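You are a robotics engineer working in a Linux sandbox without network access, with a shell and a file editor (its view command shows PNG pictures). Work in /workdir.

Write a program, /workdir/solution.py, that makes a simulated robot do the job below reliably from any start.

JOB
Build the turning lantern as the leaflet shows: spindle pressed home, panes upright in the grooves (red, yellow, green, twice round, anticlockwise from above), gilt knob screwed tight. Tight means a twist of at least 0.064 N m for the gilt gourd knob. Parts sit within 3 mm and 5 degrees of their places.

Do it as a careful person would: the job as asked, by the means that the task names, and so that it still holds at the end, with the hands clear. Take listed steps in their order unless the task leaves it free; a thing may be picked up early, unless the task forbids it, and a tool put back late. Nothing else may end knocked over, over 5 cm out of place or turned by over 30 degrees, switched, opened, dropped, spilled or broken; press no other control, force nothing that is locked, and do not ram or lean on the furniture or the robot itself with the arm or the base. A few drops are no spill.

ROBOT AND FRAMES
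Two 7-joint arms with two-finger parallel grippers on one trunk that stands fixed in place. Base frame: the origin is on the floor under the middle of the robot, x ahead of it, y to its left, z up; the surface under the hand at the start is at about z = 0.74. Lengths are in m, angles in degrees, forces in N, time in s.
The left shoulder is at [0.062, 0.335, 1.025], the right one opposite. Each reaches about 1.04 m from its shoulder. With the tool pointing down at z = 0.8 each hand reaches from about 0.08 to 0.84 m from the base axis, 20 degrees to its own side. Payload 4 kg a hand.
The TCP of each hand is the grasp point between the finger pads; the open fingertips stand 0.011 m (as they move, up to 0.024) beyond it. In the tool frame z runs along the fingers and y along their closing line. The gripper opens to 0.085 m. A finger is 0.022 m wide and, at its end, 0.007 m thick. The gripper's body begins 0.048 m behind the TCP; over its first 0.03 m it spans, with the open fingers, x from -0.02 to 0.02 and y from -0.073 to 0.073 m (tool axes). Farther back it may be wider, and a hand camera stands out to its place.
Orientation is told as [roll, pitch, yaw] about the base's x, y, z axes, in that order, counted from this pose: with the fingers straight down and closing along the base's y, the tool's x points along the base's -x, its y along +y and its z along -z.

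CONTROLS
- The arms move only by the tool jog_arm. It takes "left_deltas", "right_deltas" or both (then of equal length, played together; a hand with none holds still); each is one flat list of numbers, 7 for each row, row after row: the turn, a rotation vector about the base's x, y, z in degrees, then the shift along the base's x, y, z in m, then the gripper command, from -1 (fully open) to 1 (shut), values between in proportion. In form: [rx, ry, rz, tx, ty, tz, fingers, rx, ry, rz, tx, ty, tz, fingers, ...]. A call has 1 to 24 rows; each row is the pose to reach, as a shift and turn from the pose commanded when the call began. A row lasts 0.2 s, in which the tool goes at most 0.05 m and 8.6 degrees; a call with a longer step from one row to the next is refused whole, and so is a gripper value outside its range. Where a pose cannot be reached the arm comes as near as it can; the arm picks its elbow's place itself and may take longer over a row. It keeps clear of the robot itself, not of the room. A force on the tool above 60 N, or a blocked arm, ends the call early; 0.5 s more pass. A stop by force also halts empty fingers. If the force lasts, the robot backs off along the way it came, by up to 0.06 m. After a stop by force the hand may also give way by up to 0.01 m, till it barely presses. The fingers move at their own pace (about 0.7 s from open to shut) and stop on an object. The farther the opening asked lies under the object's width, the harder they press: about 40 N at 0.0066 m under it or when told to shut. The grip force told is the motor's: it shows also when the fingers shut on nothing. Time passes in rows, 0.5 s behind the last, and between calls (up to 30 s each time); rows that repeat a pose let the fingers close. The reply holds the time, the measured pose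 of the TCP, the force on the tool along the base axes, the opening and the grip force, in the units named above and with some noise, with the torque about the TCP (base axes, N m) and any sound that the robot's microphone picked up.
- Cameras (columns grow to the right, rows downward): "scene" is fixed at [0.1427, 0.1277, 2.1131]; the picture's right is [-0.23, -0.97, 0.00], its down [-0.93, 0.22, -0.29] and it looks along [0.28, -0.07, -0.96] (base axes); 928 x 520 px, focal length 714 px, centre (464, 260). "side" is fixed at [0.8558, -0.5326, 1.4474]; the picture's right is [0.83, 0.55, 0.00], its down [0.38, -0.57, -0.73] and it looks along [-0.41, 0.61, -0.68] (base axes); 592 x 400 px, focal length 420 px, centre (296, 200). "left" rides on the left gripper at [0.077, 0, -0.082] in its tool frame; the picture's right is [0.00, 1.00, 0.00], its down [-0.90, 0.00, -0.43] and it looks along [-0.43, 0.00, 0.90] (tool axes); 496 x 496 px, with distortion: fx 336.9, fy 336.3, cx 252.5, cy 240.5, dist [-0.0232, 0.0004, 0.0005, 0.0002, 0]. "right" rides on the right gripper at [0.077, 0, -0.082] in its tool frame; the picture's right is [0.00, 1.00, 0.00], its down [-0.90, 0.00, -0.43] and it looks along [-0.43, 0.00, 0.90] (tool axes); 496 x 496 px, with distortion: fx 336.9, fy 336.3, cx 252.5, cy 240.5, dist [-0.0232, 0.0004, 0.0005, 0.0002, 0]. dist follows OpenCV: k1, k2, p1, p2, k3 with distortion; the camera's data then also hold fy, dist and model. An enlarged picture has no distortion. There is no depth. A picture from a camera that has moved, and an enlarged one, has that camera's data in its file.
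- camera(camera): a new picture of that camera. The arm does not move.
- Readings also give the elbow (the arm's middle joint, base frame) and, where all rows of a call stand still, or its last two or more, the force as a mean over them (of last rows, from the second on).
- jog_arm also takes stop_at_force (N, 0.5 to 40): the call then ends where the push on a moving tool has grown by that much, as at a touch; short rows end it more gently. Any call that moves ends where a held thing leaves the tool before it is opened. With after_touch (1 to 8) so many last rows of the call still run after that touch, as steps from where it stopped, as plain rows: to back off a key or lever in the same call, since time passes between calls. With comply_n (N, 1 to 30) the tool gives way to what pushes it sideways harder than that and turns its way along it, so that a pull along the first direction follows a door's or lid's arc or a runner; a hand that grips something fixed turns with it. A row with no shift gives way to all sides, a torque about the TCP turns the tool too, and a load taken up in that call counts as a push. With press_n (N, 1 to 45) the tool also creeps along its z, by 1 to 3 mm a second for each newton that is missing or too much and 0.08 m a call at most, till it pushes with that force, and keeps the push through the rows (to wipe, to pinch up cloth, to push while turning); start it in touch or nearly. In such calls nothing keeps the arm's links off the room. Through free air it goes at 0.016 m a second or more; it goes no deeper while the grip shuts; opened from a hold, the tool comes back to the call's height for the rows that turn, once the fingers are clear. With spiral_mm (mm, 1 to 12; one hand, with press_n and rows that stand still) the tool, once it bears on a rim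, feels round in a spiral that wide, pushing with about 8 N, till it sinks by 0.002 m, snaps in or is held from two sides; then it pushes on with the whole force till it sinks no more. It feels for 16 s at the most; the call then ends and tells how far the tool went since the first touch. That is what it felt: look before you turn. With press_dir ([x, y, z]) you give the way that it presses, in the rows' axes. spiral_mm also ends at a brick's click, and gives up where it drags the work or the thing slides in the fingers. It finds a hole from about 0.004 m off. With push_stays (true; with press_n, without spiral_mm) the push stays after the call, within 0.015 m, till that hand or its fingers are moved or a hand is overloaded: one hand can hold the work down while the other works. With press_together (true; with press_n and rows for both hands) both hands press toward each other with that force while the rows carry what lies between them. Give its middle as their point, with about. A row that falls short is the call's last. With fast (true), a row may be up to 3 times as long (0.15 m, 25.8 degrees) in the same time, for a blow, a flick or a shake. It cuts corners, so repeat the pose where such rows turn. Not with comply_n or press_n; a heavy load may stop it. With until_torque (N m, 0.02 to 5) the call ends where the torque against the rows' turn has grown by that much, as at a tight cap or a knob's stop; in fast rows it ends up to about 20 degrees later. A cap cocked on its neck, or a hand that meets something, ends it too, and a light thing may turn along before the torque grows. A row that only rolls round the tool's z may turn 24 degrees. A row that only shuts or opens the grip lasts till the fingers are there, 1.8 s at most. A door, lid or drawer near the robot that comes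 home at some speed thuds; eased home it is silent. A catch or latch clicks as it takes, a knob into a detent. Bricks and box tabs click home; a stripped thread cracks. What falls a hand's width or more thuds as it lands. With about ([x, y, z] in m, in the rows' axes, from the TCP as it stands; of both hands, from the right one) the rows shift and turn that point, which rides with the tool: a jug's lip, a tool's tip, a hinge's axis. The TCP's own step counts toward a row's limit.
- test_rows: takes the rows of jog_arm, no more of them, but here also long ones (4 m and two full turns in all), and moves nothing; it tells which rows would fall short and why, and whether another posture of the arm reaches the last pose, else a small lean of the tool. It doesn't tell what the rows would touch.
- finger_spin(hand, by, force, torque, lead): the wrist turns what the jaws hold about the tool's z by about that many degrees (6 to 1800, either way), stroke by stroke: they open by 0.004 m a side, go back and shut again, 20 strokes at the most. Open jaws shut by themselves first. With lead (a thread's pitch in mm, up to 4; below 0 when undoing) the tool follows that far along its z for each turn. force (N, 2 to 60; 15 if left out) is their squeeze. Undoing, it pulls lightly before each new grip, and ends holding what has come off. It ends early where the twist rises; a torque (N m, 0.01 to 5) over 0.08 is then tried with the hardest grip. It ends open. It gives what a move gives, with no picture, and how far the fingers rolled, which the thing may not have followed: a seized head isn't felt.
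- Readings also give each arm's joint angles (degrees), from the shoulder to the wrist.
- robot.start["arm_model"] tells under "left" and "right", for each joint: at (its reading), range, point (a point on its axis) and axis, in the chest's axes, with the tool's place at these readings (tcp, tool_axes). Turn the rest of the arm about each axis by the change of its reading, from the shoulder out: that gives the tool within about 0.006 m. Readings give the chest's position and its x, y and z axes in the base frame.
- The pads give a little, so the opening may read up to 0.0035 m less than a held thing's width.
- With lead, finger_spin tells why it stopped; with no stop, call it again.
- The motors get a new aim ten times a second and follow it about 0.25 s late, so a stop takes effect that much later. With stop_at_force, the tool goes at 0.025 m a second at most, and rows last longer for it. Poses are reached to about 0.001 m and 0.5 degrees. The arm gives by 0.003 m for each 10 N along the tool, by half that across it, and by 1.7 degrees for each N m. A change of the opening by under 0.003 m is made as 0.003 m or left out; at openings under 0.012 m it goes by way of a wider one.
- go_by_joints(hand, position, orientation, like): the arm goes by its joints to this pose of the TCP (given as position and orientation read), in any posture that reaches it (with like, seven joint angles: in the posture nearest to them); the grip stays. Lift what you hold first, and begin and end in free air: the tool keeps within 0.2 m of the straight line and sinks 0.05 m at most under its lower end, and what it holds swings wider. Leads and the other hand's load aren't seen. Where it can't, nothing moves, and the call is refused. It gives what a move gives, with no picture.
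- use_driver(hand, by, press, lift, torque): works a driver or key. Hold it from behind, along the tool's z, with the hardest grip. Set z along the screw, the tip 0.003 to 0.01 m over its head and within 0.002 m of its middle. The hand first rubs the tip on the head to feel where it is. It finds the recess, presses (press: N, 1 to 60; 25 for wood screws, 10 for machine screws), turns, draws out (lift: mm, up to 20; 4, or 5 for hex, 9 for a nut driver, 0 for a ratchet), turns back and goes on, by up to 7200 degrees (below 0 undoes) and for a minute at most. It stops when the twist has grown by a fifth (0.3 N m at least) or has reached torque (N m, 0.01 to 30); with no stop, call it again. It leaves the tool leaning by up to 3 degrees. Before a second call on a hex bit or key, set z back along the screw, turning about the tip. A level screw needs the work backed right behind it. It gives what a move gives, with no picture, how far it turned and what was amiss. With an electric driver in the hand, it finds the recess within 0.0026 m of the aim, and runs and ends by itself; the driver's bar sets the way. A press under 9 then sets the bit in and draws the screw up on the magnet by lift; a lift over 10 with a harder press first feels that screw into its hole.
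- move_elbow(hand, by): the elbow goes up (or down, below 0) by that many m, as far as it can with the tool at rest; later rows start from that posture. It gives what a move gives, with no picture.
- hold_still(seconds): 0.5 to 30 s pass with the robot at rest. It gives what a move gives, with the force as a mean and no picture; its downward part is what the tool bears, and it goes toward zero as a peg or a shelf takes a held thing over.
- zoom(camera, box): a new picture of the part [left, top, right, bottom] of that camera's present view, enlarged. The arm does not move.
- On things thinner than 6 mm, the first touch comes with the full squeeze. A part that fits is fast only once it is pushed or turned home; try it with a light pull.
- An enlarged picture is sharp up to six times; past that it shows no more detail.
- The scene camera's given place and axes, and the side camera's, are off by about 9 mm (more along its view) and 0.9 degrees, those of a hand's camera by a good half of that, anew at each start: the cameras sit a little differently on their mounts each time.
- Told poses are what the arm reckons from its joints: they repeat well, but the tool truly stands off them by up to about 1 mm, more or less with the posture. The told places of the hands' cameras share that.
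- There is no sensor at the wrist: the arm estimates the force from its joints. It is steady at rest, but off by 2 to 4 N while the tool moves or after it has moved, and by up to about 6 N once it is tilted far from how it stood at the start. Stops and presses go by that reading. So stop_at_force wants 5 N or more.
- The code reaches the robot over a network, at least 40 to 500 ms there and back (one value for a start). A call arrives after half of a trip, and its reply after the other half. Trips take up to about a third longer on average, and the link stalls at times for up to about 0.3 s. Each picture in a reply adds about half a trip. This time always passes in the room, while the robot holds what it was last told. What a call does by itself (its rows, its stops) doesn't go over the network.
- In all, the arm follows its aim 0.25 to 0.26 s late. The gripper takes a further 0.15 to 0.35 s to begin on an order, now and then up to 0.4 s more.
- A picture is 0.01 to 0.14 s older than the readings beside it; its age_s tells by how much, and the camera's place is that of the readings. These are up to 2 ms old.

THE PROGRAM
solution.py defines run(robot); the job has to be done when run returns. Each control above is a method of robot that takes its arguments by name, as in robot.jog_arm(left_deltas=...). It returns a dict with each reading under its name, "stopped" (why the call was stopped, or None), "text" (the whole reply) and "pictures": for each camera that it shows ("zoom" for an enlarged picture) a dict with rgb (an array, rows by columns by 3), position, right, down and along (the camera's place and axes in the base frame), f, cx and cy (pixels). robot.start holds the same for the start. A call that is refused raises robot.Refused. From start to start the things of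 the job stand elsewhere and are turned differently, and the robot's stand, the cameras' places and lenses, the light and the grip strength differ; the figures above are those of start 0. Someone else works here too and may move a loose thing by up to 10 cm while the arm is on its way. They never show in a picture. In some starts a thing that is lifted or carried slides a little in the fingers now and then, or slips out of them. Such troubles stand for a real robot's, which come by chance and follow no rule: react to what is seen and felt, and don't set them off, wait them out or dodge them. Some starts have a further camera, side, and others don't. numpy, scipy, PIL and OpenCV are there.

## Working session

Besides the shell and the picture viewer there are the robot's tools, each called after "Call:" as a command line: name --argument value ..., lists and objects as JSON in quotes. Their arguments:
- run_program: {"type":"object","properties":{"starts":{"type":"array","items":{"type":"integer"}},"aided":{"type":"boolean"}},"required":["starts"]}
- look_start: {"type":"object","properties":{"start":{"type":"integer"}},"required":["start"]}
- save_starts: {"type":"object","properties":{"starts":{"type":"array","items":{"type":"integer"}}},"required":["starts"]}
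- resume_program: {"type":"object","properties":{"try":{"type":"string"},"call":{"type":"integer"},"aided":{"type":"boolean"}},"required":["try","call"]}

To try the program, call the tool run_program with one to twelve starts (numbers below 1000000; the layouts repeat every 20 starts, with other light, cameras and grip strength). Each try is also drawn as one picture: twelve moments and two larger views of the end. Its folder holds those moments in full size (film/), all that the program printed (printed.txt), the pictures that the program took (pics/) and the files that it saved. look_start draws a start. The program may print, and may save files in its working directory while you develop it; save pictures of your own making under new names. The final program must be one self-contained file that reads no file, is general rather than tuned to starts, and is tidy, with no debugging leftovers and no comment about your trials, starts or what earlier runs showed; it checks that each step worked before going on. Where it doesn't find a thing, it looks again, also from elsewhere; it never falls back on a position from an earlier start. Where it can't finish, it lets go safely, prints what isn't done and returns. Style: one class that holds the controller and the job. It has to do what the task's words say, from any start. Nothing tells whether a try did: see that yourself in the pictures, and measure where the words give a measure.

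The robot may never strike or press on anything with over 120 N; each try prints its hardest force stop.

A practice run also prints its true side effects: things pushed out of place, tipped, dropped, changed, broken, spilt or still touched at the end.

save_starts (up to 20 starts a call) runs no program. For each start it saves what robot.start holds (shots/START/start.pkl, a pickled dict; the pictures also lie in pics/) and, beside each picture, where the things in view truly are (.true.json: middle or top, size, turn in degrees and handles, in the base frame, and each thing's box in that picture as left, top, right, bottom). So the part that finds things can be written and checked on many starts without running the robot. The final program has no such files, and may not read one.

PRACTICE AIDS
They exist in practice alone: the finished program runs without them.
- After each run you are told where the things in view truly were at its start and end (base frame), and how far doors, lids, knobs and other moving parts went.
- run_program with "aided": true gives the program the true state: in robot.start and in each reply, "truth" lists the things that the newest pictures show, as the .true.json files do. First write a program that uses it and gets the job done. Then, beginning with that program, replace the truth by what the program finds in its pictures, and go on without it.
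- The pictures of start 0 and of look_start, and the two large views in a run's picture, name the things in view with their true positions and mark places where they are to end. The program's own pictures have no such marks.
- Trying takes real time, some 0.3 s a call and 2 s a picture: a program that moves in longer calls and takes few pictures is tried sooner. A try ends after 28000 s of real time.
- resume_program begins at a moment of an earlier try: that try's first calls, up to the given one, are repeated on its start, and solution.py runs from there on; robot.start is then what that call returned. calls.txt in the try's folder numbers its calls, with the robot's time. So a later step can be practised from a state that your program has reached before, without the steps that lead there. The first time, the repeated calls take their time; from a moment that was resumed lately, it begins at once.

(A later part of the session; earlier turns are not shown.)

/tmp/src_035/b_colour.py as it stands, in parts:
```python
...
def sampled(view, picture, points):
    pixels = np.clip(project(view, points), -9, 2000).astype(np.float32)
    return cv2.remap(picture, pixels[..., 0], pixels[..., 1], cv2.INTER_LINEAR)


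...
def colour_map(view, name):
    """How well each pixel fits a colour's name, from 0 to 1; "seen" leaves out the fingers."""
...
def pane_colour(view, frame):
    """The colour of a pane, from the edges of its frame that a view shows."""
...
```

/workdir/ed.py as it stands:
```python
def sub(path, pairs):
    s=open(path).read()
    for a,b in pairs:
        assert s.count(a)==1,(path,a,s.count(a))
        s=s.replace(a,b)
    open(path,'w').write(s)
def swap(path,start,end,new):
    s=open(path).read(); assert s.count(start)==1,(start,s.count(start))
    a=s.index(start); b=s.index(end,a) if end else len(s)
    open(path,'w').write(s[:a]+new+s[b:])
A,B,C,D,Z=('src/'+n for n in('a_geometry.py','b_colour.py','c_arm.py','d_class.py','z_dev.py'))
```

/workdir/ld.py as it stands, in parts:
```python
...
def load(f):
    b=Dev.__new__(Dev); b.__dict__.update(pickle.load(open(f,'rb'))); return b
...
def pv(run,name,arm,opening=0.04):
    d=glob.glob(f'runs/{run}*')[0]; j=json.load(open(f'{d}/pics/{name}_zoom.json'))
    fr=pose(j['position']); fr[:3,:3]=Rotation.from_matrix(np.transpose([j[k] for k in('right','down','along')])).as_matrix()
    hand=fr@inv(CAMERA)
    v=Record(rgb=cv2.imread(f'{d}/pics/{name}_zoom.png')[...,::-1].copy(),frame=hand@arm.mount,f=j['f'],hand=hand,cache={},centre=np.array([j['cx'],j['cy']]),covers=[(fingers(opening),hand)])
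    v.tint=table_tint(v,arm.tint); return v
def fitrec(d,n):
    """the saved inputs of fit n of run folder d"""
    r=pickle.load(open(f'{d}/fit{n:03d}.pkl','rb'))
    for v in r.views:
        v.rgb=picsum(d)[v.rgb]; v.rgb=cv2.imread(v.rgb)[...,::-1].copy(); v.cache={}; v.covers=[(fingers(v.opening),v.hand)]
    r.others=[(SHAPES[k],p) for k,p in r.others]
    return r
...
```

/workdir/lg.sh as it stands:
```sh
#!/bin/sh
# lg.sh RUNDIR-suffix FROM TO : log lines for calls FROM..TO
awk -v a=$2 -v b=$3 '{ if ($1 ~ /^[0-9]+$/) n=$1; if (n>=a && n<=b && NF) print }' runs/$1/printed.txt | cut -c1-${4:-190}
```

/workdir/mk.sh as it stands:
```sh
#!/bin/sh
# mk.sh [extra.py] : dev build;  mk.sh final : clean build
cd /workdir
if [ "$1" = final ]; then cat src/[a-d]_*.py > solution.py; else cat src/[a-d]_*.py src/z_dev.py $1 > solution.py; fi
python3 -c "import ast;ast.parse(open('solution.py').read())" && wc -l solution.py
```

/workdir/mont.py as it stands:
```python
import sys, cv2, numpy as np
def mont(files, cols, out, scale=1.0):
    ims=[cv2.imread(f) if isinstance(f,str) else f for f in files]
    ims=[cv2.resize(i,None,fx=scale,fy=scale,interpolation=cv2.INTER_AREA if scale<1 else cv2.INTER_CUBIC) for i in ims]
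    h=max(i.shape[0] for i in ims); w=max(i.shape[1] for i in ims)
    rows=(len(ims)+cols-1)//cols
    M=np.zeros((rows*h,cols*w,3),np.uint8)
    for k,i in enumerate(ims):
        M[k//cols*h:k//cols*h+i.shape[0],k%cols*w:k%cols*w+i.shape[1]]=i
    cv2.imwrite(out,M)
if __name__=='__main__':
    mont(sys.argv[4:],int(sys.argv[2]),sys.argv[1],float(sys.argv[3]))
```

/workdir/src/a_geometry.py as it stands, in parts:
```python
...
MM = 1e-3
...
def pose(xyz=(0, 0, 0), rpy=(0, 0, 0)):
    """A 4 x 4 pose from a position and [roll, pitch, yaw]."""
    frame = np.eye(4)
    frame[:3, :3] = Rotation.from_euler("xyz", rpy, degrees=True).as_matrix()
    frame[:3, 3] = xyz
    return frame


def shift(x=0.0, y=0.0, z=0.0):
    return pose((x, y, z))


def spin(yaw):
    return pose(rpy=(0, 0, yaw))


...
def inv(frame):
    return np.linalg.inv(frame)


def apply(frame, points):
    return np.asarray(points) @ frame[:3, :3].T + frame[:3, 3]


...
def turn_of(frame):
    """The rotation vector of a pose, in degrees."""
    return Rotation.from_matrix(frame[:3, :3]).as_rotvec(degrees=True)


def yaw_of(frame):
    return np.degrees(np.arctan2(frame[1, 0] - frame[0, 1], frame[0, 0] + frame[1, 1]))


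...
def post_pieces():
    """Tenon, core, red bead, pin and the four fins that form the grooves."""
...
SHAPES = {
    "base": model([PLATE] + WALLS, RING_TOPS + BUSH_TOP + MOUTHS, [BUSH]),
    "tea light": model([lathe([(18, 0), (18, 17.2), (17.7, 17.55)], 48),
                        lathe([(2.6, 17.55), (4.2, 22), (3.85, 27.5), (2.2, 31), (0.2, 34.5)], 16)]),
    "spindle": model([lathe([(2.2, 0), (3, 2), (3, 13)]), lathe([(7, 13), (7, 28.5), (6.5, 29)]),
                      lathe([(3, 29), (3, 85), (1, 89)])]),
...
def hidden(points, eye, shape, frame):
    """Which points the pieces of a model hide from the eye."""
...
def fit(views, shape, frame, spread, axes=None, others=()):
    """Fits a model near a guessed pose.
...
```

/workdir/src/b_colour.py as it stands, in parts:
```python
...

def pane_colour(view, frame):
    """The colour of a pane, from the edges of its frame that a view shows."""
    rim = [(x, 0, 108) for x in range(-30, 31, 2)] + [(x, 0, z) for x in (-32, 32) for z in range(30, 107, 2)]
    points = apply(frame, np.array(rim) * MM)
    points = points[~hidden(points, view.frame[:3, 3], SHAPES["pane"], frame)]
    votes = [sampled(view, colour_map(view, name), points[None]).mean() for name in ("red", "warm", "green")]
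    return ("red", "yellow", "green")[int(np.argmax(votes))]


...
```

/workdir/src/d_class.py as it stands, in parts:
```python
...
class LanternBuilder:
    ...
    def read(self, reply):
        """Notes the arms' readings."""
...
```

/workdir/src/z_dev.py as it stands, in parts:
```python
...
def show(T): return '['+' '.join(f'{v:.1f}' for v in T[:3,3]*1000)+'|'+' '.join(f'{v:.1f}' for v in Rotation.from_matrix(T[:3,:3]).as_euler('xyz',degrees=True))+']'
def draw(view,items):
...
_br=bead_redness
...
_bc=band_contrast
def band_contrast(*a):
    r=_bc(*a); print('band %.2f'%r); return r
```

View /tmp/m.png

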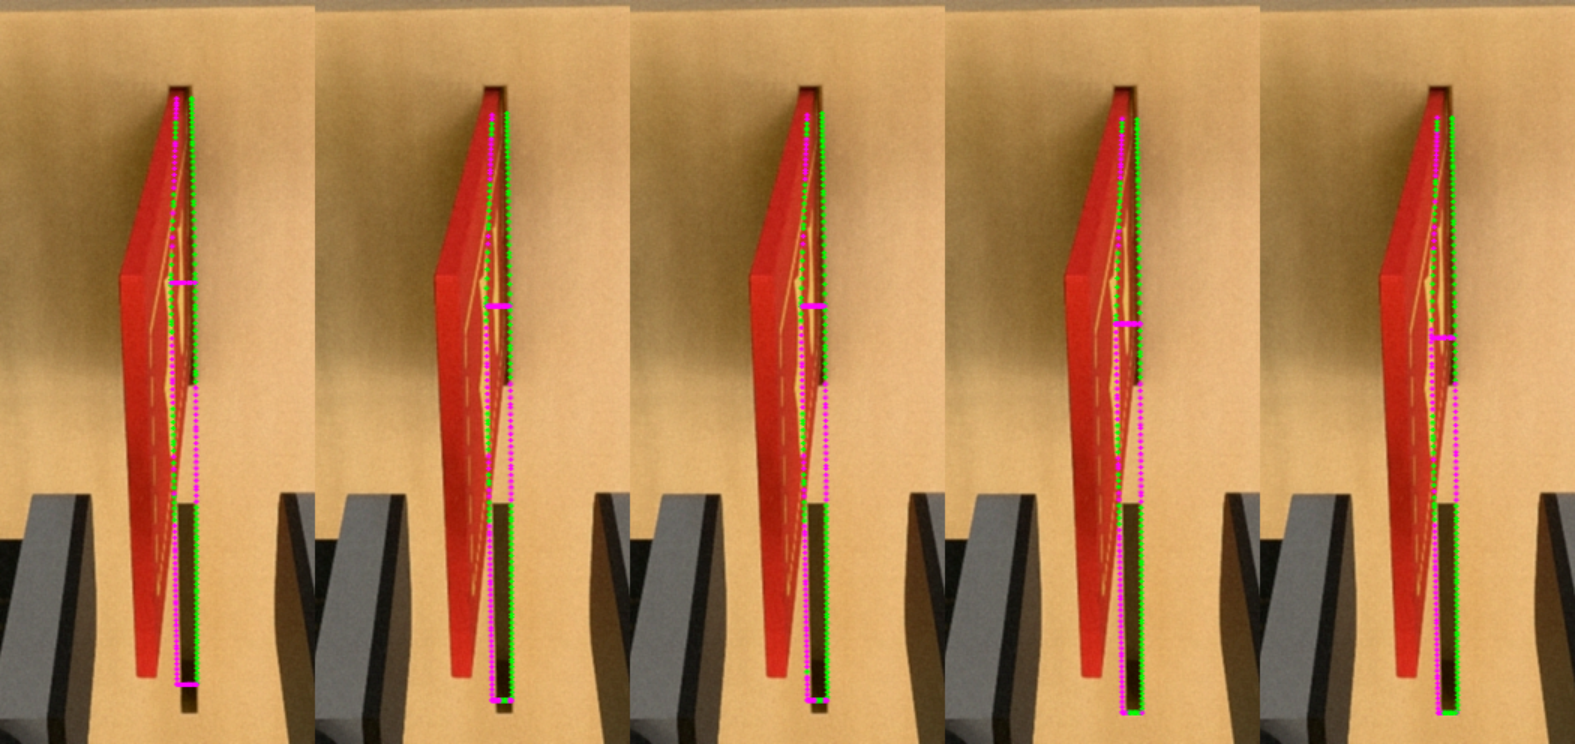

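```bash
cd /workdir; grep -a -E 'fit#9[67] ' runs/043_start84/printed.txt | cut -c1-170; ./lg.sh 043_start84 214 240 175 | cut -c1-175 | head -40; P=runs/042_start84/pics; python3 mont.py /tmp/m.png 4 0.9 runs/043_start84/fit096a.jpg runs/043_start84/fit097a.jpg $P/224_zoom.png $P/226_zoom.png $P/244_zoom.png $P/250_zoom.png $P/259_zoom.png $P/261_zoom.png $P/270_zoom.png $P/271_zoom.png $P/342_zoom.png $P/343_zoom.png
```

```text
 189  424.7   fit#96 post HELD [49.3 1.4 -16.8|-107.4 64.7 75.2] step [-0.3, 0.2, -3.3, 9.3, -7.2, 1.6] sup 0.57 t0.4
 191  427.3   fit#97 post HELD [0.2 -7.9 -170.5|0.5 -1.2 -102.5] step [-0.3, -2.1, -0.2, -1.2, -0.2, -12.2] sup 0.09 t0.4
 214  499.2   jog r 2  [375.5 228.5 814.2|0.6 20.2 -91.5] w36.0 g0 F [-0.7, 1.6, -0.9] [36, 54, -37, 82, 33, 36, 9] 
 215  502.1   jog r 11 {'stop_at_force': 9} [376.9 244.2 769.3|0.1 20.4 -91.7] w36.0 g0 F [-0.9, 1.5, -1.0] [38, 59, -35, 80, 34, 32, 8] 
 216  504.1   jog r 2  [376.7 244.4 769.3|-0.1 19.9 -91.8] w23.6 g32 F [1.5, 0.9, -0.3] [38, 59, -35, 80, 34, 34, 8] 
 217  505.8   jog r 5  [376.8 244.6 793.9|-0.1 20.0 -91.8] w23.6 g32 F [-0.1, 1.2, -0.9] [38, 57, -36, 79, 33, 36, 9] 
 218  513.4   jog r 22  [360.6 11.8 937.7|-12.6 -43.6 155.3] w23.6 g31 F [-0.2, 1.6, -2.2] [2, 43, -35, 91, -22, 67, -50] 
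 219  515.6   jog r 8  [354.5 -69.9 938.3|40.1 -43.6 91.9] w23.6 g32 F [0.0, 0.6, -2.5] [-3, 46, -24, 91, -28, 82, -78] 
 220  520.7   jog l 22  [412.7 173.6 1127.6|15.7 17.0 112.0] w29.5 g0 F [1.7, 0.4, -0.9] [-42, 35, -88, 81, 13, 88, 28] 
 221  523.8   jog l 12  [391.5 71.9 1139.9|-18.9 27.6 31.9] w29.5 g0 F [1.2, 0.9, -1.7] [-30, 50, -106, 82, 27, 84, 76] 
 222  523.8   fit#126 post HELD [-48.4 0.8 -37.8|-1.9 -70.6 -178.5] step [-0.1, 0.3, -0.6, 0.6, 0.7, -0.3] sup 0.81 t0.4
 223  526.3   jog l 6  [362.7 3.9 1026.1|-19.2 28.5 32.6] w29.5 g0 F [0.2, 1.5, -1.0] [-23, 54, -97, 99, 34, 63, 69] 
 224  526.3   fit#127 post HELD [1.5 -0.9 -171.9|0.2 0.6 -90.7] step [0.3, -0.2, -0.9, 0.6, -0.1, -0.5] sup 0.74 t0.4
 225  529.9   jog l 11 {'stop_at_force': 9} [354.7 -19.1 987.3|-18.8 28.1 31.8] w29.5 g0 F [1.3, 1.4, -1.0] [-18, 56, -92, 102, 37, 57, 67] 
 226  531.6   jog l 2  [354.8 -19.0 987.5|-18.8 28.1 31.8] w14.9 g25 F [1.1, 1.4, -1.0] [-18, 56, -92, 102, 37, 57, 67] 
 227  533.3   jog r 2  [354.5 -69.8 938.4|40.1 -43.6 91.9] w39.1 g0 F [0.1, 1.3, -1.7] [-3, 46, -24, 91, -28, 82, -78] 
 228  535.1   jog r 6  [420.7 -120.1 994.1|40.0 -43.6 91.9] w39.1 g0 F [-0.2, -0.5, -2.4] [-6, 47, -22, 75, -26, 98, -81] 
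 229  537.8   jog r 10  [459.7 -400.1 1099.9|0.2 0.1 90.1] w85.3 g0 F [0.7, 0.7, -1.0] j3 -8 j7 -81 
 230  542.1   jog l 18  [577.2 54.9 947.9|0.0 0.1 94.2] w14.9 g25 F [0.0, 0.0, -0.5] j3 -60 j7 31 
 231  545.6   jog l 14 {'stop_at_force': 7} [577.1 55.7 917.5|0.0 0.0 94.2] w14.9 g25 F [1.8, 0.9, 0.7] j3 -59 j7 30 
 232  545.6   fit#128 base [504.3 50.4 740.0|0.0 0.0 94.2] step [0.6, -0.1, -0.0, 0.0, -0.0, -0.0] sup 0.78 t0.4
 233  545.6   fit#129 post HELD [-0.4 -2.4 -125.9|-0.0 -0.1 -90.0] step [-0.3, -0.0, 0.3, -0.1, 0.0, 0.0] sup 0.84 t0.3
 233  545.6   fit#130 post HELD [-0.4 -2.4 -125.8|-0.0 -0.1 -90.0] step [-0.3, 0.0, 21.9, -0.1, 0.0, 0.0] sup 0.84 t0.4
 234  548.4   jog l 2  [577.5 55.7 908.3|0.0 0.1 94.2] w14.9 g26 F [0.6, 1.1, 0.8] j3 -59 j7 29 
 235  552.0   jog l 15 {'stop_at_force': 7} [576.7 56.2 881.5|0.0 0.1 94.2] w14.9 g25 F [1.9, 0.3, 2.0] j3 -58 j7 28 
 236  553.5   jog l 2  [576.7 56.2 881.4|0.0 0.1 94.2] w26.4 g0 F [1.8, 0.2, 1.9] j3 -58 j7 28 
 237  554.6   jog l 2  [576.5 56.3 926.9|-0.1 0.1 94.2] w26.4 g0 F [-0.3, 1.2, 1.1] j3 -60 j7 30 
 238  554.6   fit#131 post [579.1 56.0 755.8|-0.1 -0.1 4.1] step [-0.0, 0.1, -0.2, -0.1, -0.1, -0.1] sup 0.80 t0.5
 238  554.6 SEATED post 4
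 238  554.6 INSTALL post
 239  559.3   jog l 16  [606.6 332.6 926.6|0.2 -0.2 165.8] w30.4 g0 F [0.5, 0.6, 0.9] j3 -48 j7 -9 
 240  559.3   fit#132 post [606.6 330.3 746.0|0.0 -0.0 -104.0] step [0.5, 0.4, 0.0, 0.0, -0.0, 0.1] sup 0.86 t0.4
```

View /tmp/m.png

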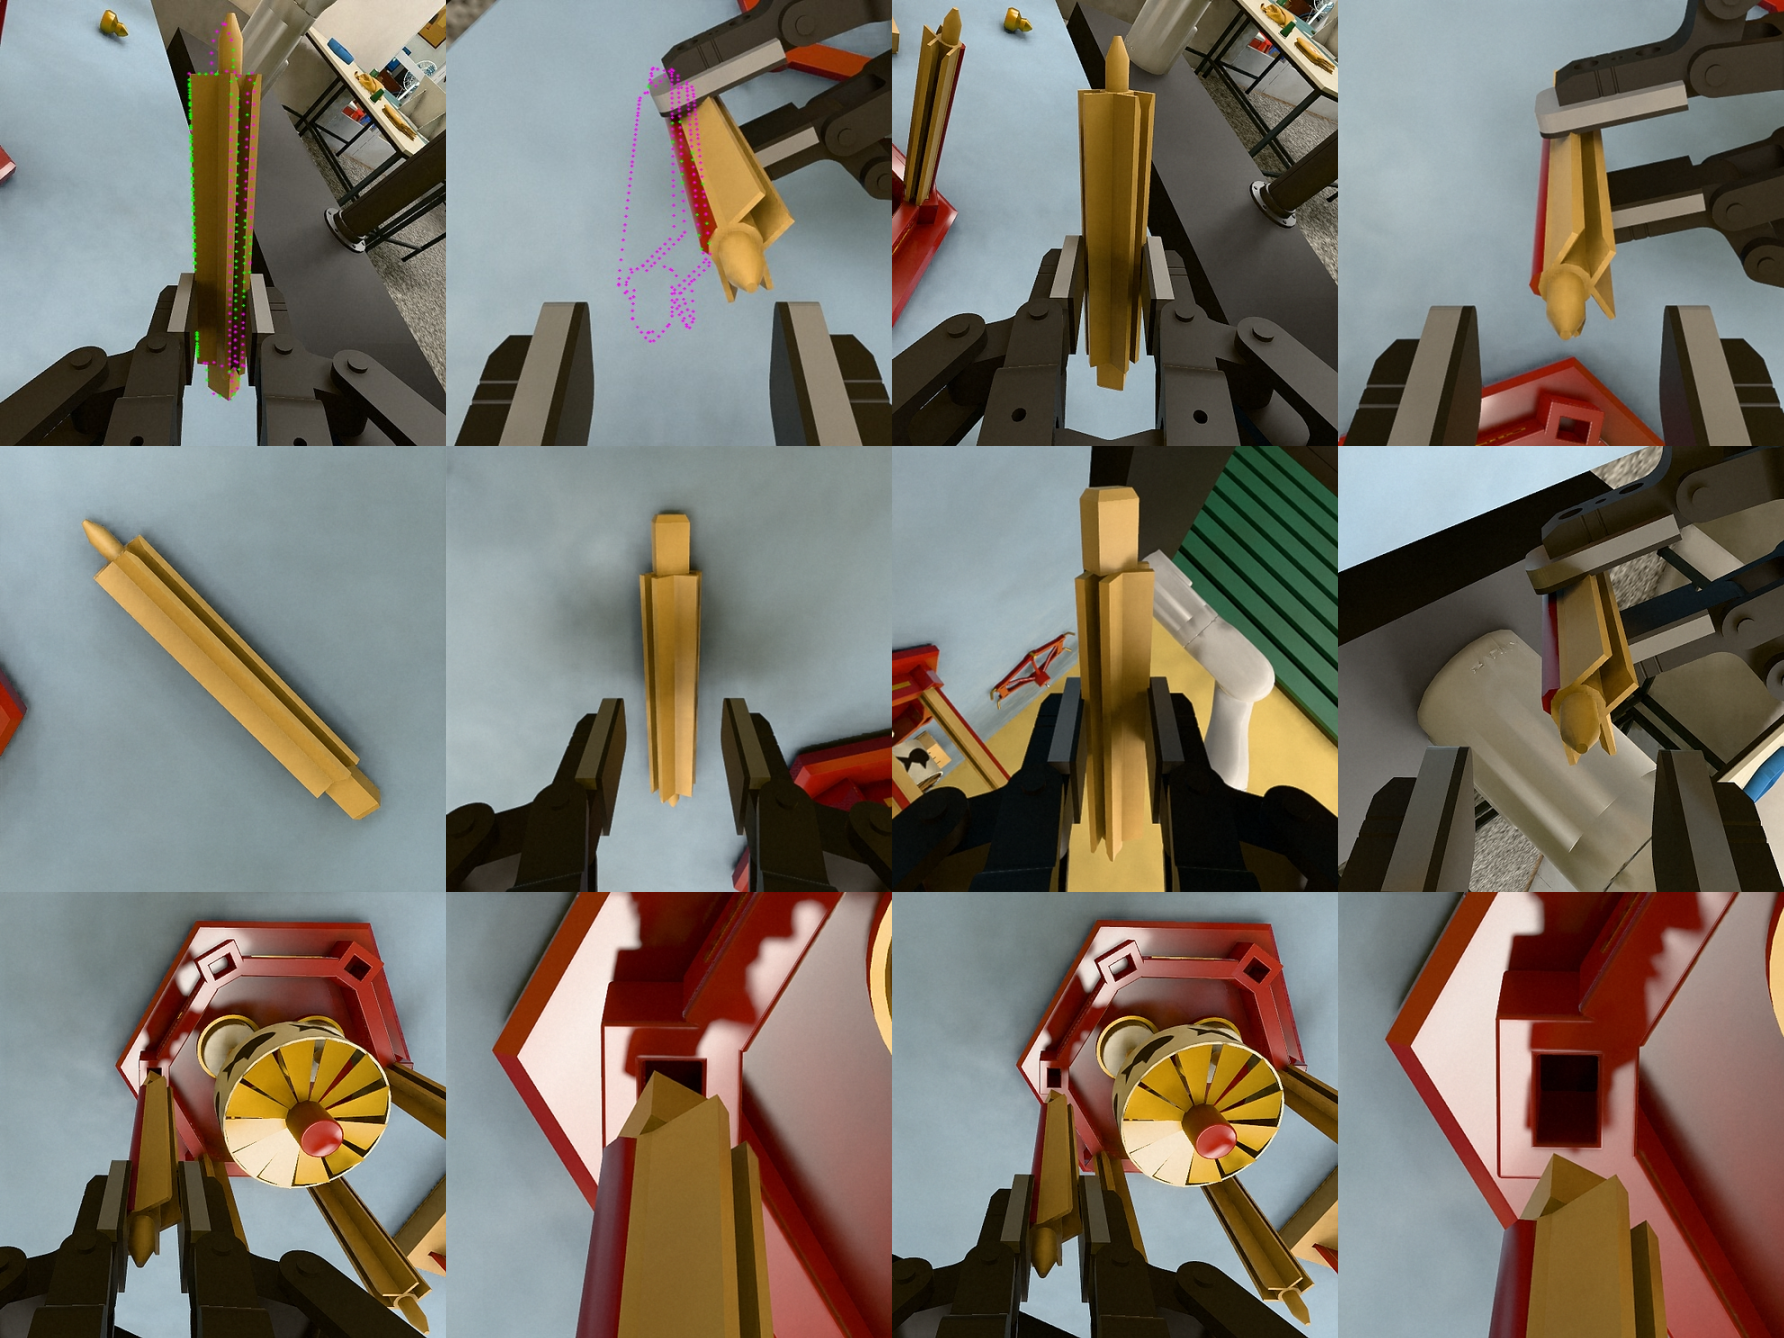

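```bash
cd /workdir; cat > t_roll.py <<'E'
import sys
exec(open('ld.py').read())
sec=np.vstack(post_pieces()); print('width',[(t,round(np.ptp(apply(spin(-t),sec)[:,1]),1)) for t in range(0,180,5)])
d='runs/043_start84'; r=fitrec(d,96); r2=fitrec(d,97); ims=[]
def multi(views,guess,spread,axes,rolls=range(-60,61,15)):
    fs=[fit(views,SHAPES['post'],guess@spin(k),spread,axes,()) for k in rolls]
    b=[S._br(views,f.pose,[]) for f in fs]
    for k,f,x in zip(rolls,fs,b): print('  ',k,'%.2f %.2f'%(f.support,x),'roll %.0f'%yaw_of(inv(guess)@f.pose),(f.step*(1e3,1e3,1e3,1,1,1)).round(1))
    f=max(zip(fs,b),key=lambda t:t[0].support+t[1])[0]; ims.append(draw(views[0],[(SHAPES['post'],f.pose,[])])); return f
f=multi(r.views,r.guess,(8,2,8,8,6,3),r.axes); print()
f2=multi(r2.views,f.pose,(2.5,2.5,2,1.5,1.5,15),r2.axes,[0]); print()
b=load(sorted(glob.glob(d+'/state*.pkl'))[-1])
local=inv(r.views[0].hand)@r.guess
v=pv('042_start84','224',b.arms[0],0.0195); f=multi([v],v.hand@local,(8,2,8,8,6,3),v.hand@shift(0,0,-.02))
v=pv('042_start84','226',b.arms[1],0.03); f=multi([v],f.pose,(2.5,2.5,2,1.5,1.5,15),v.hand@shift(0,0,-.02),[0])
cv2.imwrite('/tmp/m.png',np.hstack(ims))
E
python3 t_roll.py
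```

```text
width [(0, np.float64(23.9)), (5, np.float64(23.8)), (10, np.float64(23.5)), (15, np.float64(23.1)), (20, np.float64(22.4)), (25, np.float64(21.6)), (30, np.float64(20.7)), (35, np.float64(20.4)), (40, np.float64(19.9)), (45, np.float64(19.3)), (50, np.float64(18.9)), (55, np.float64(18.7)), (60, np.float64(18.4)), (65, np.float64(18.1)), (70, np.float64(18.0)), (75, np.float64(17.7)), (80, np.float64(17.3)), (85, np.float64(16.9)), (90, np.float64(16.3)), (95, np.float64(16.9)), (100, np.float64(17.3)), (105, np.float64(17.7)), (110, np.float64(18.0)), (115, np.float64(18.1)), (120, np.float64(18.4)), (125, np.float64(18.7)), (130, np.float64(18.9)), (135, np.float64(19.3)), (140, np.float64(19.9)), (145, np.float64(20.4)), (150, np.float64(20.7)), (155, np.float64(21.6)), (160, np.float64(22.4)), (165, np.float64(23.1)), (170, np.float64(23.5)), (175, np.float64(23.8))]
   -60 0.54 -0.04 roll -55 [ 0.3  1.1  6.4 -4.7  0.7  0.2]
   -45 0.69 0.00 roll -37 [-0.   1.2 -1.7 -8.4  1.   0.2]
   -30 0.91 0.00 roll -23 [ 0.2  1.2  1.5 -7.3 -0.5  0. ]
   -15 0.91 0.00 roll -22 [ 0.2  1.2  1.4  7.5 -0.5  0.1]
   0 0.57 0.00 roll -9 [-0.3  0.2 -3.3  9.3 -7.2  1.6]
   15 0.38 0.00 roll 4 [-0.1 -1.  -5.  11.5  1.6 -1.6]
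   30 0.46 0.00 roll 39 [ 0.2 -0.5  0.1 -8.8 -3.4 -0.5]
   45 0.44 0.00 roll 47 [ 0.  -0.9 -1.8 -1.9  0.5  0.1]
   60 0.50 -0.04 roll 71 [ -0.9   0.1 -10.5 -11.5  -4.2  -0.5]

   0 0.66 0.12 roll -0 [-0.6  1.1 -0.4 -0.1 -0.3 -0.1]

   -60 0.42 -0.07 roll -68 [ 8.4 -1.2  5.5  8.5  1.3 -0.1]
   -45 0.40 0.00 roll -37 [ 7.4  2.6  4.5 -8.2  6.9  1.2]
   -30 0.44 0.00 roll -18 [  9.    1.7   3.6 -11.8  -0.7   0. ]
   -15 0.57 0.00 roll -0 [  8.2   0.6  -1.4 -14.7   2.1   0.7]
   0 0.61 0.00 roll 2 [ 9.2  0.1 -0.6 -2.4  0.1  0. ]
   15 0.61 0.00 roll 3 [ 8.8  0.1 -1.3 11.8  0.7 -0. ]
   30 0.36 0.00 roll 19 [ 8.5 -1.5  4.9 10.7 -1.4  1. ]
   45 0.46 0.00 roll 40 [ 9.6 -0.9 -2.   5.5  0.5 -0. ]
   60 0.35 0.00 roll 54 [ 7.7 -1.6  5.7  6.   4.2 -0.5]
   0 0.34 0.10 roll -0 [-1.1  1.3 -2.2  0.6 -1.  -0. ]
```

View /tmp/m.png

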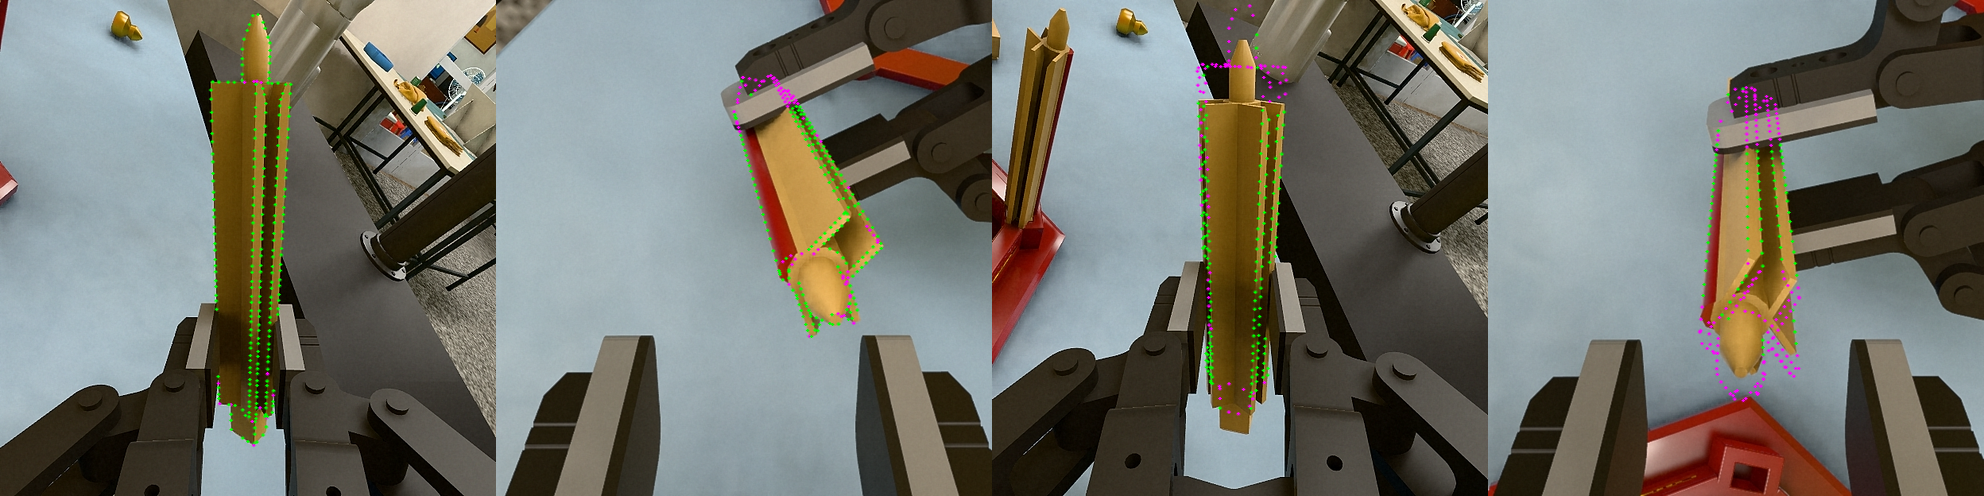

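```bash
cd /workdir; python3 - <<'E'
s=open('t_roll.py').read()
a=s.index("f=multi(r.views"); 
s=s[:a].replace("print('width'","0 and print('width'").replace("for k,f,x in zip(rolls,fs,b): print(","for k,f,x in sorted(zip(rolls,fs,b),key=lambda t:-t[1].support)[:3]: print(")+'''
b=load(sorted(glob.glob(d+'/state*.pkl'))[-1])
local=inv(r.views[0].hand)@r.guess
v=pv('042_start84','224',b.arms[0],0.0195); f=multi([v],v.hand@local@shift(0,0,-.018),(8,2,8,8,6,3),v.hand@shift(0,0,-.02)); print(show(inv(v.hand)@f.pose),show(local))
v2=pv('042_start84','226',b.arms[1],0.03); f=multi([v2],f.pose,(2.5,2.5,2,1.5,1.5,15),v2.hand@shift(0,0,-.02),[0]); print(show(inv(v2.hand)@f.pose))
for arm in b.arms:
    v=pv('042_start84','215',arm,0.035); print(show(v.hand))
v=pv('042_start84','259',b.arms[0],0.0195); print(show(v.hand))
v=pv('042_start84','261',b.arms[0],0.0195); print(show(v.hand))
ims.append(cv2.imread('runs/042_start84/pics/215_zoom.png'))
cv2.imwrite('/tmp/m.png',np.hstack(ims))
'''
open('t_roll2.py','w').write(s)
E
python3 t_roll2.py
```

```text
   0 0.82 0.00 roll 3 [-0.3  0.1 -0.5 -2.6 -0.3  0. ]
   15 0.81 0.00 roll 3 [-0.2  0.1 -0.6 11.8 -0.3  0. ]
   -15 0.79 0.00 roll 2 [ -0.1   0.2  -0.1 -16.8  -0.    0.1]
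[67.7 0.5 -20.1|-91.3 77.6 88.7] [50.0 0.4 -19.9|-90.0 75.0 90.0]
   0 0.60 0.09 roll 0 [ 0.3  2.2 -1.  -0.4 -0.2  0.4]
[0.3 -1.7 -172.0|0.3 -0.5 -89.1]
[549.8 201.4 792.8|1.5 -0.1 -159.8]
[549.8 201.4 792.8|1.5 -0.1 -159.8]
[356.8 -189.3 903.2|56.6 -36.0 57.8]
[382.6 -100.5 955.7|50.5 -24.7 171.4]
```

View /tmp/m.png

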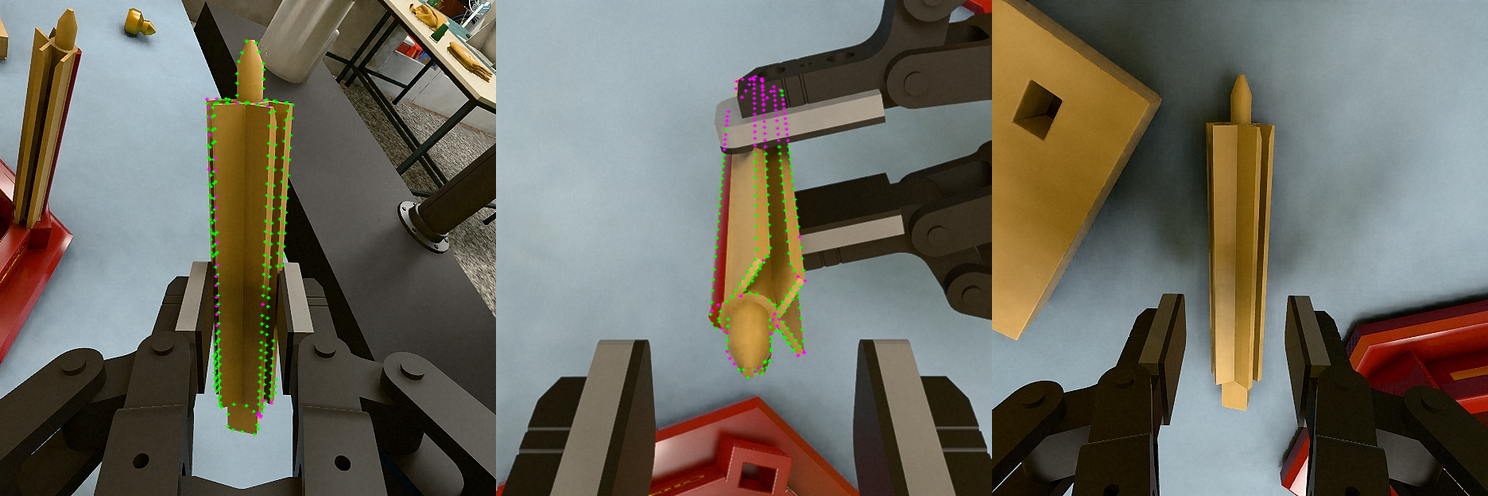

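```bash
cd /workdir; python3 - <<'E'
exec(open('ld.py').read())
for f in sorted(glob.glob('runs/*/fit*.pkl')):
    try: r=pickle.load(open(f,'rb'))
    except Exception as e: continue
    sp=tuple(r.spread)
    if getattr(r,'held',0) and (sp[:3]==(2.5,2.5,2) or sp[:3]==(8,2,8)): print(f[5:-4].replace('_start','_').replace('/fit','#'),r.kind,'G' if sp[0]==8 else 'T','%.2f'%r.result.support,end=' | ')
E
cat > solution.py <<'E'
def run(robot):
    print(robot.start["text"][:1500])
    r = robot.jog_arm(left_deltas=[0,0,0,0,0,0,1-2*0.0141/0.085]*2)
    print(r["text"][:700])
    robot.camera(camera="left"); robot.camera(camera="right")
E
```

```text
023_30#120 pane G 0.90 | 023_30#121 pane T 0.84 | 024_35#089 pane G 0.88 | 024_35#090 pane T 0.79 | 024_35#106 pane G 0.82 | 024_35#107 pane T 0.72 | 024_35#123 pane G 0.86 | 024_35#124 pane T 0.78 | 024_35#136 pane G 0.80 | 024_35#137 pane T 0.66 | 024_35#150 pane G 0.93 | 024_35#151 pane T 0.80 | 024_35#172 pane G 0.94 | 024_35#173 pane T 0.85 | 026_43#137 post G 0.76 | 026_43#138 post T 0.61 | 027_43#082 post G 0.76 | 027_43#083 post T 0.60 | 027_43#117 post G 0.74 | 027_43#118 post T 0.60 | 027_43#152 post G 0.78 | 027_43#153 post T 0.58 | 029_43#405 post G 0.81 | 029_43#406 post T 0.66 | 029_43#655 post G 0.88 | 029_43#656 post T 0.69 | 030_43#092 pane G 0.88 | 030_43#093 pane T 0.81 | 031_43#107 pane G 0.22 | 031_43#108 pane T 0.16 | 031_43#165 pane G 0.86 | 031_43#166 pane T 0.72 | 031_43#189 pane G 0.85 | 031_43#190 pane T 0.86 | 032_43#239 pane G 0.90 | 032_43#240 pane T 0.82 | 032_43#263 pane G 0.87 | 032_43#264 pane T 0.85 | 032_43#282 pane G 0.86 | 032_43#283 pane T 0.78 | 033_43#040 tea light G 0.89 | 033_43#041 tea light T 0.50 | 033_43#075 spindle G 0.81 | 033_43#076 spindle T 0.52 | 034_43#241 knob G 0.62 | 034_43#242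 knob T 0.53 | 035_54#097 post G 0.83 | 035_54#098 post T 0.73 | 041_68#118 pane G 0.91 | 041_68#119 pane T 0.81 | 043_84#096 post G 0.57 | 043_84#097 post T 0.09 | 043_84#126 post G 0.81 | 043_84#127 post T 0.74 | 
```

Call:
resume_program --try "042_start84" --call 192

```text
start 84: the program ran to its end; ended at 433 s after 3 calls; force stops 0; side effects: lantern post5 is still touched; picture: runs/044_start84/film.png
truly, at the start (base frame, m): lantern base middle [0.504, 0.05, 0.758], turned 124.0 degrees; battery tea light middle [0.273, -0.008, 0.757], turned -91.0 degrees; battery tea light middle [0.33, 0.108, 0.757], turned -104.0 degrees; battery tea light middle [0.328, 0.023, 0.757], turned 101.0 degrees; paper carp wheel middle [0.375, -0.148, 0.768], turned -90.0 degrees; grooved lantern post middle [0.562, 0.401, 0.818], turned -104.0 degrees; grooved lantern post middle [0.549, 0.347, 0.818], turned -104.0 degrees; grooved lantern post middle [0.536, 0.294, 0.818], turned -104.0 degrees; grooved lantern post middle [0.621, 0.386, 0.818], turned -104.0 degrees; grooved lantern post middle [0.607, 0.333, 0.818], turned -104.0 degrees; grooved lantern post middle [0.594, 0.279, 0.818], turned -104.0 degrees; red lantern pane middle [0.473, -0.192, 0.798], turned -76.0 degrees; yellow lantern pane middle [0.496, -0.285, 0.798], turned -76.0 degrees; green lantern pane middle [0.526, -0.179, 0.798], turned -76.0 degrees; red lantern pane middle [0.55, -0.272, 0.798], turned -76.0 degrees; yellow lantern pane middle [0.58, -0.166, 0.798], turned -76.0 degrees
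truly, at the end (base frame, m): lantern base middle [0.504, 0.05, 0.758], turned 124.0 degrees; battery tea light middle [0.531, 0.037, 0.772], turned -102.0 degrees; battery tea light middle [0.502, 0.081, 0.772], turned -55.0 degrees; battery tea light middle [0.48, 0.034, 0.772], turned 106.0 degrees; paper carp wheel middle [0.504, 0.05, 0.829], turned -101.0 degrees; grooved lantern post middle [0.545, -0.01, 0.829], turned -56.0 degrees; grooved lantern post middle [0.431, 0.045, 0.828], turned -176.0 degrees; grooved lantern post middle [0.472, -0.016, 0.828], turned -116.0 degrees; grooved lantern post middle [0.62, 0.386, 0.818], turned -104.0 degrees; grooved lantern post middle [0.607, 0.333, 0.818], turned -104.0 degrees; grooved lantern post middle [0.379, 0.154, 0.884], turned 166.0 degrees; red lantern pane middle [0.473, -0.192, 0.798], turned -76.0 degrees; yellow lantern pane middle [0.496, -0.285, 0.798], turned -76.0 degrees; green lantern pane middle [0.526, -0.179, 0.798], turned -76.0 degrees; red lantern pane middle [0.55, -0.272, 0.798], turned -76.0 degrees; yellow lantern pane middle [0.58, -0.166, 0.798], turned -76.0 degrees
time_s: 431.6
left_position: [0.3868, 0.1709, 0.8873]
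left_orientation: [54.5, 55.0, 118.6]
left_wrist_force: [4.2, -0.2, -2.0]
left_ft_torque: [-0.5, 0.27, -0.35]
left_opening: 0.0136
left_gripper_force: 9.0
left_joint angles: [-48.2, 86.9, -77.4, 96.8, 14.6, 69.9, 67.4]
left_elbow: [0.3321, 0.65, 1.0539]
right_position: [0.3943, 0.1277, 0.9286]
right_orientation: [15.6, 31.6, -33.3]
right_wrist_force: [0.1, 0.7, -0.7]
right_ft_torque: [0.19, 0.07, 0.04]
right_opening: 0.0304
right_gripper_force: 0.1
right_joint angles: [6.0, 50.8, -56.6, 85.2, 9.4, 49.2, 91.3]
right_elbow: [0.382, -0.3052, 1.2949]
right joints allow a turn about the tool's z of: [310.0, -120.0]
chest position: [-0.0, -0.0, 1.0249]
chest axes: [[1.0, 0.0, 0.0], [0.0, 1.0, 0.0], [0.0, 0.0, 1.0]]
time_s: 432.6
left_position: [0.3868, 0.1708, 0.8873]
left_orientation: [54.5, 55.0, 118.6]
left_wrist_force: [4.1, -0.2, -1.9]
left_mean force: [4.14, -0.21, -1.96]
left_ft_torque: [-0.49, 0.27, -0.33]
left_opening: 0.0136
left_gripper_force: 8.8
left_joint angles: [-48.2, 86.9, -77.4, 96.8, 14.6, 69.9, 67.4]
left_elbow: [0.3321, 0.65, 1.0539]
right_position: [0.3944, 0.1277, 0.9289]
right_orientation: [15.6, 31.6, -33.3]
right_wrist_force: [0.1, 0.7, -0.7]
right_mean force: [0.11, 0.63, -0.74]
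right_ft_torque: [0.17, 0.07, 0.04]
right_opening: 0.0304
right_gripper_force: 0.1
right_joint angles: [6.0, 50.7, -56.6, 85.2, 9.4, 49.2, 91.3]
right_elbow: [0.3811, -0.3049, 1.295]
left joints allo
```

```bash
cd /workdir; ls runs/044_start84/pics/ | tail; python3 mont.py /tmp/m.png 2 1 $(ls runs/044_start84/pics/*left.png | tail -1) $(ls runs/044_start84/pics/*right.png | tail -1); ./mk.sh
```

```text
230_left.json
230_left.png
231_right.json
231_right.png
2161 solution.py
```

View /tmp/m.png

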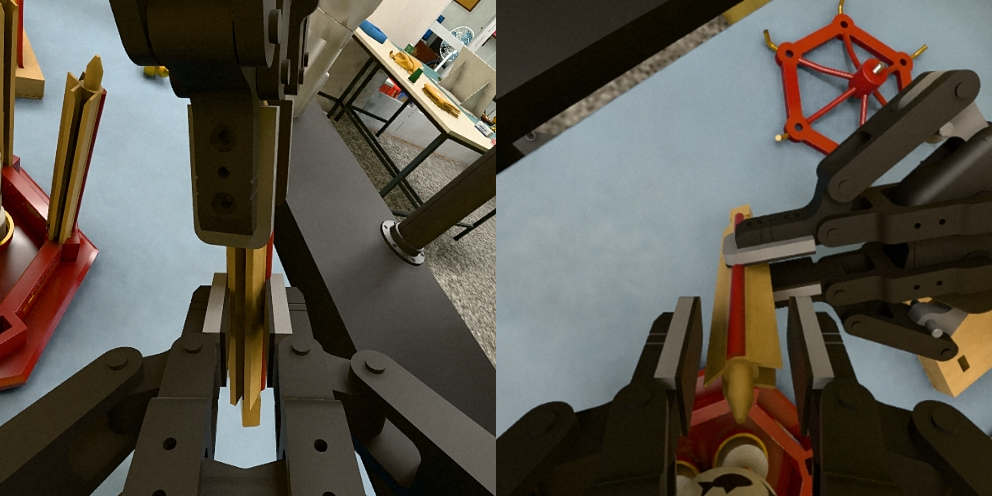

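```bash
cd /workdir; python3 - <<'E'
from ed import *
swap(B,'def pane_colour(view, frame):','def band_contrast','''def pane_colours(view, frame):
    """The shares of a pane's visible rim that are red, yellow and green."""
    rim = [(x, 0, 108) for x in range(-30, 31, 2)] + [(x, 0, z) for x in (-32, 32) for z in range(30, 107, 2)]
    points = apply(frame, np.array(rim) * MM)
    points = points[~hidden(points, view.frame[:3, 3], SHAPES["pane"], frame)]
    red, vivid, green = (sampled(view, colour_map(view, name), points[None]) for name in ("red", "vivid", "green"))
    return np.array([red.mean(), np.maximum(vivid - red - green, 0).mean(), green.mean()])


''')
E
./mk.sh; cat > t_pc3.py <<'E'
import sys
exec(open('ld.py').read())
def best(view,guess,others):
    fs=[fit([view],SHAPES['pane'],guess@pose(rpy=(l,0,0)),(4,4,0,2,.3,2),None,others) for l in (0,-3,3)]
    f=max(fs,key=lambda f:f.support+pane_colours(view,f.pose).max())
    return '%.2f,%+.0f:%s'%(f.support,turn_of(inv(guess)@f.pose)[0],'/'.join('%02d'%min(99,100*v) for v in pane_colours(view,f.pose)))
r=fitrec('runs/043_start78',106); b=load(sorted(glob.glob('runs/043_start78/state*.pkl'))[-3])
v=pv('042_start78','333',b.arms[1],0.022); print(best(v,r.guess,r.others))
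for pat in sys.argv[1:]:
  for d in sorted(glob.glob(f'runs/{pat}*')):
    out=[]
    for f in sorted(glob.glob(d+'/fit*.pkl')):
        r=pickle.load(open(f,'rb'))
        if r.kind!='pane' or r.held or tuple(r.spread)!=(4,4,0,3,0.3,2): continue
        r=fitrec(d,int(f[-7:-4])); out.append(best(r.views[0],r.guess,r.others))
    print(d[-2:],*out)
E
python3 t_pc3.py 043 041 035
```

```text
2161 solution.py
0.78,+4:99/00/00
78 0.85,+2:99/00/00 0.76,+2:00/99/00 0.79,+2:00/00/99 0.84,+2:98/00/00 0.80,+2:00/99/00 0.77,+2:00/00/99
84 0.85,+2:99/00/00 0.85,+2:00/99/00 0.85,+2:00/00/99
64 0.79,+2:99/00/00 0.84,+2:00/99/00 0.81,+2:00/00/99 0.84,+2:99/00/00 0.77,+2:00/99/00 0.84,+2:00/00/99
68 0.87,+2:99/00/00 0.73,+2:00/99/00 0.69,+0:00/00/99 0.79,-0:99/00/00 0.82,-2:00/99/00 0.79,+0:00/00/99
71 0.80,+2:99/00/00 0.87,+2:00/99/00 0.80,+2:00/00/99 0.79,+2:99/00/00 0.85,+2:00/99/00 0.89,+2:00/00/99
72 0.76,+2:99/00/00 0.80,+2:00/99/00 0.84,+2:00/00/99 0.84,+2:99/00/00 0.79,+2:00/99/00 0.85,+2:00/00/99
51 0.85,+2:99/00/00 0.82,+2:00/99/00 0.80,+2:00/00/99 0.81,+2:98/00/00 0.80,+2:00/99/00 0.80,+2:00/00/99
53 0.85,+2:99/00/00 0.86,+2:00/99/00 0.83,+2:00/00/99 0.81,+2:99/00/00 0.84,+2:00/99/00 0.83,+2:00/00/99
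54 0.83,+2:99/00/00 0.82,+2:00/99/00 0.80,+2:00/00/99 0.87,+2:99/00/00 0.81,+2:00/99/00 0.85,+2:00/00/99
55 0.86,+2:99/00/00 0.82,+2:00/99/00 0.83,+2:00/00/99 0.86,+2:99/00/00 0.83,+2:00/99/00 0.87,+2:00/00/99
56 0.88,+2:00/00/99 0.87,+2:99/00/00 0.81,+2:00/99/00 0.88,-1:00/00/99 0.79,+2:99/00/00 0.83,-2:00/99/00 0.79,+2:00/00/99
57 0.89,+2:99/00/00 0.83,+2:00/99/00 0.79,+2:00/00/99 0.86,+2:99/00/00 0.82,+2:00/99/00 0.83,+2:00/00/99
58 0.88,+2:99/00/00 0.78,+2:00/99/00 0.77,+2:00/00/99 0.84,+2:98/00/00 0.80,+2:00/99/00 0.75,+2:00/00/99
59 0.87,+2:99/00/00 0.82,+2:00/99/00 0.85,+2:00/00/99 0.87,+2:99/00/00 0.84,+2:00/99/00 0.85,+2:00/00/99
60 0.87,+2:99/00/00 0.82,+2:00/99/00 0.85,+2:00/00/99 0.86,+2:99/00/00 0.83,+2:00/99/00 0.88,+2:00/00/99
61 0.83,+2:99/00/00 0.84,+1:99/00/00 0.85,+2:00/99/00 0.80,+2:00/00/99 0.85,+2:99/00/00 0.83,+2:00/99/00 0.84,+2:00/00/99
62 0.81,+2:99/00/00 0.85,+2:00/99/00 0.83,+2:00/00/99 0.86,+2:99/00/00 0.82,+2:00/99/00 0.85,+2:00/00/99
63 0.86,+2:99/00/00 0.83,+2:00/99/00 0.82,+2:00/00/99 0.81,+2:99/00/00 0.83,+2:00/99/00 0.86,-0:00/00/99
```

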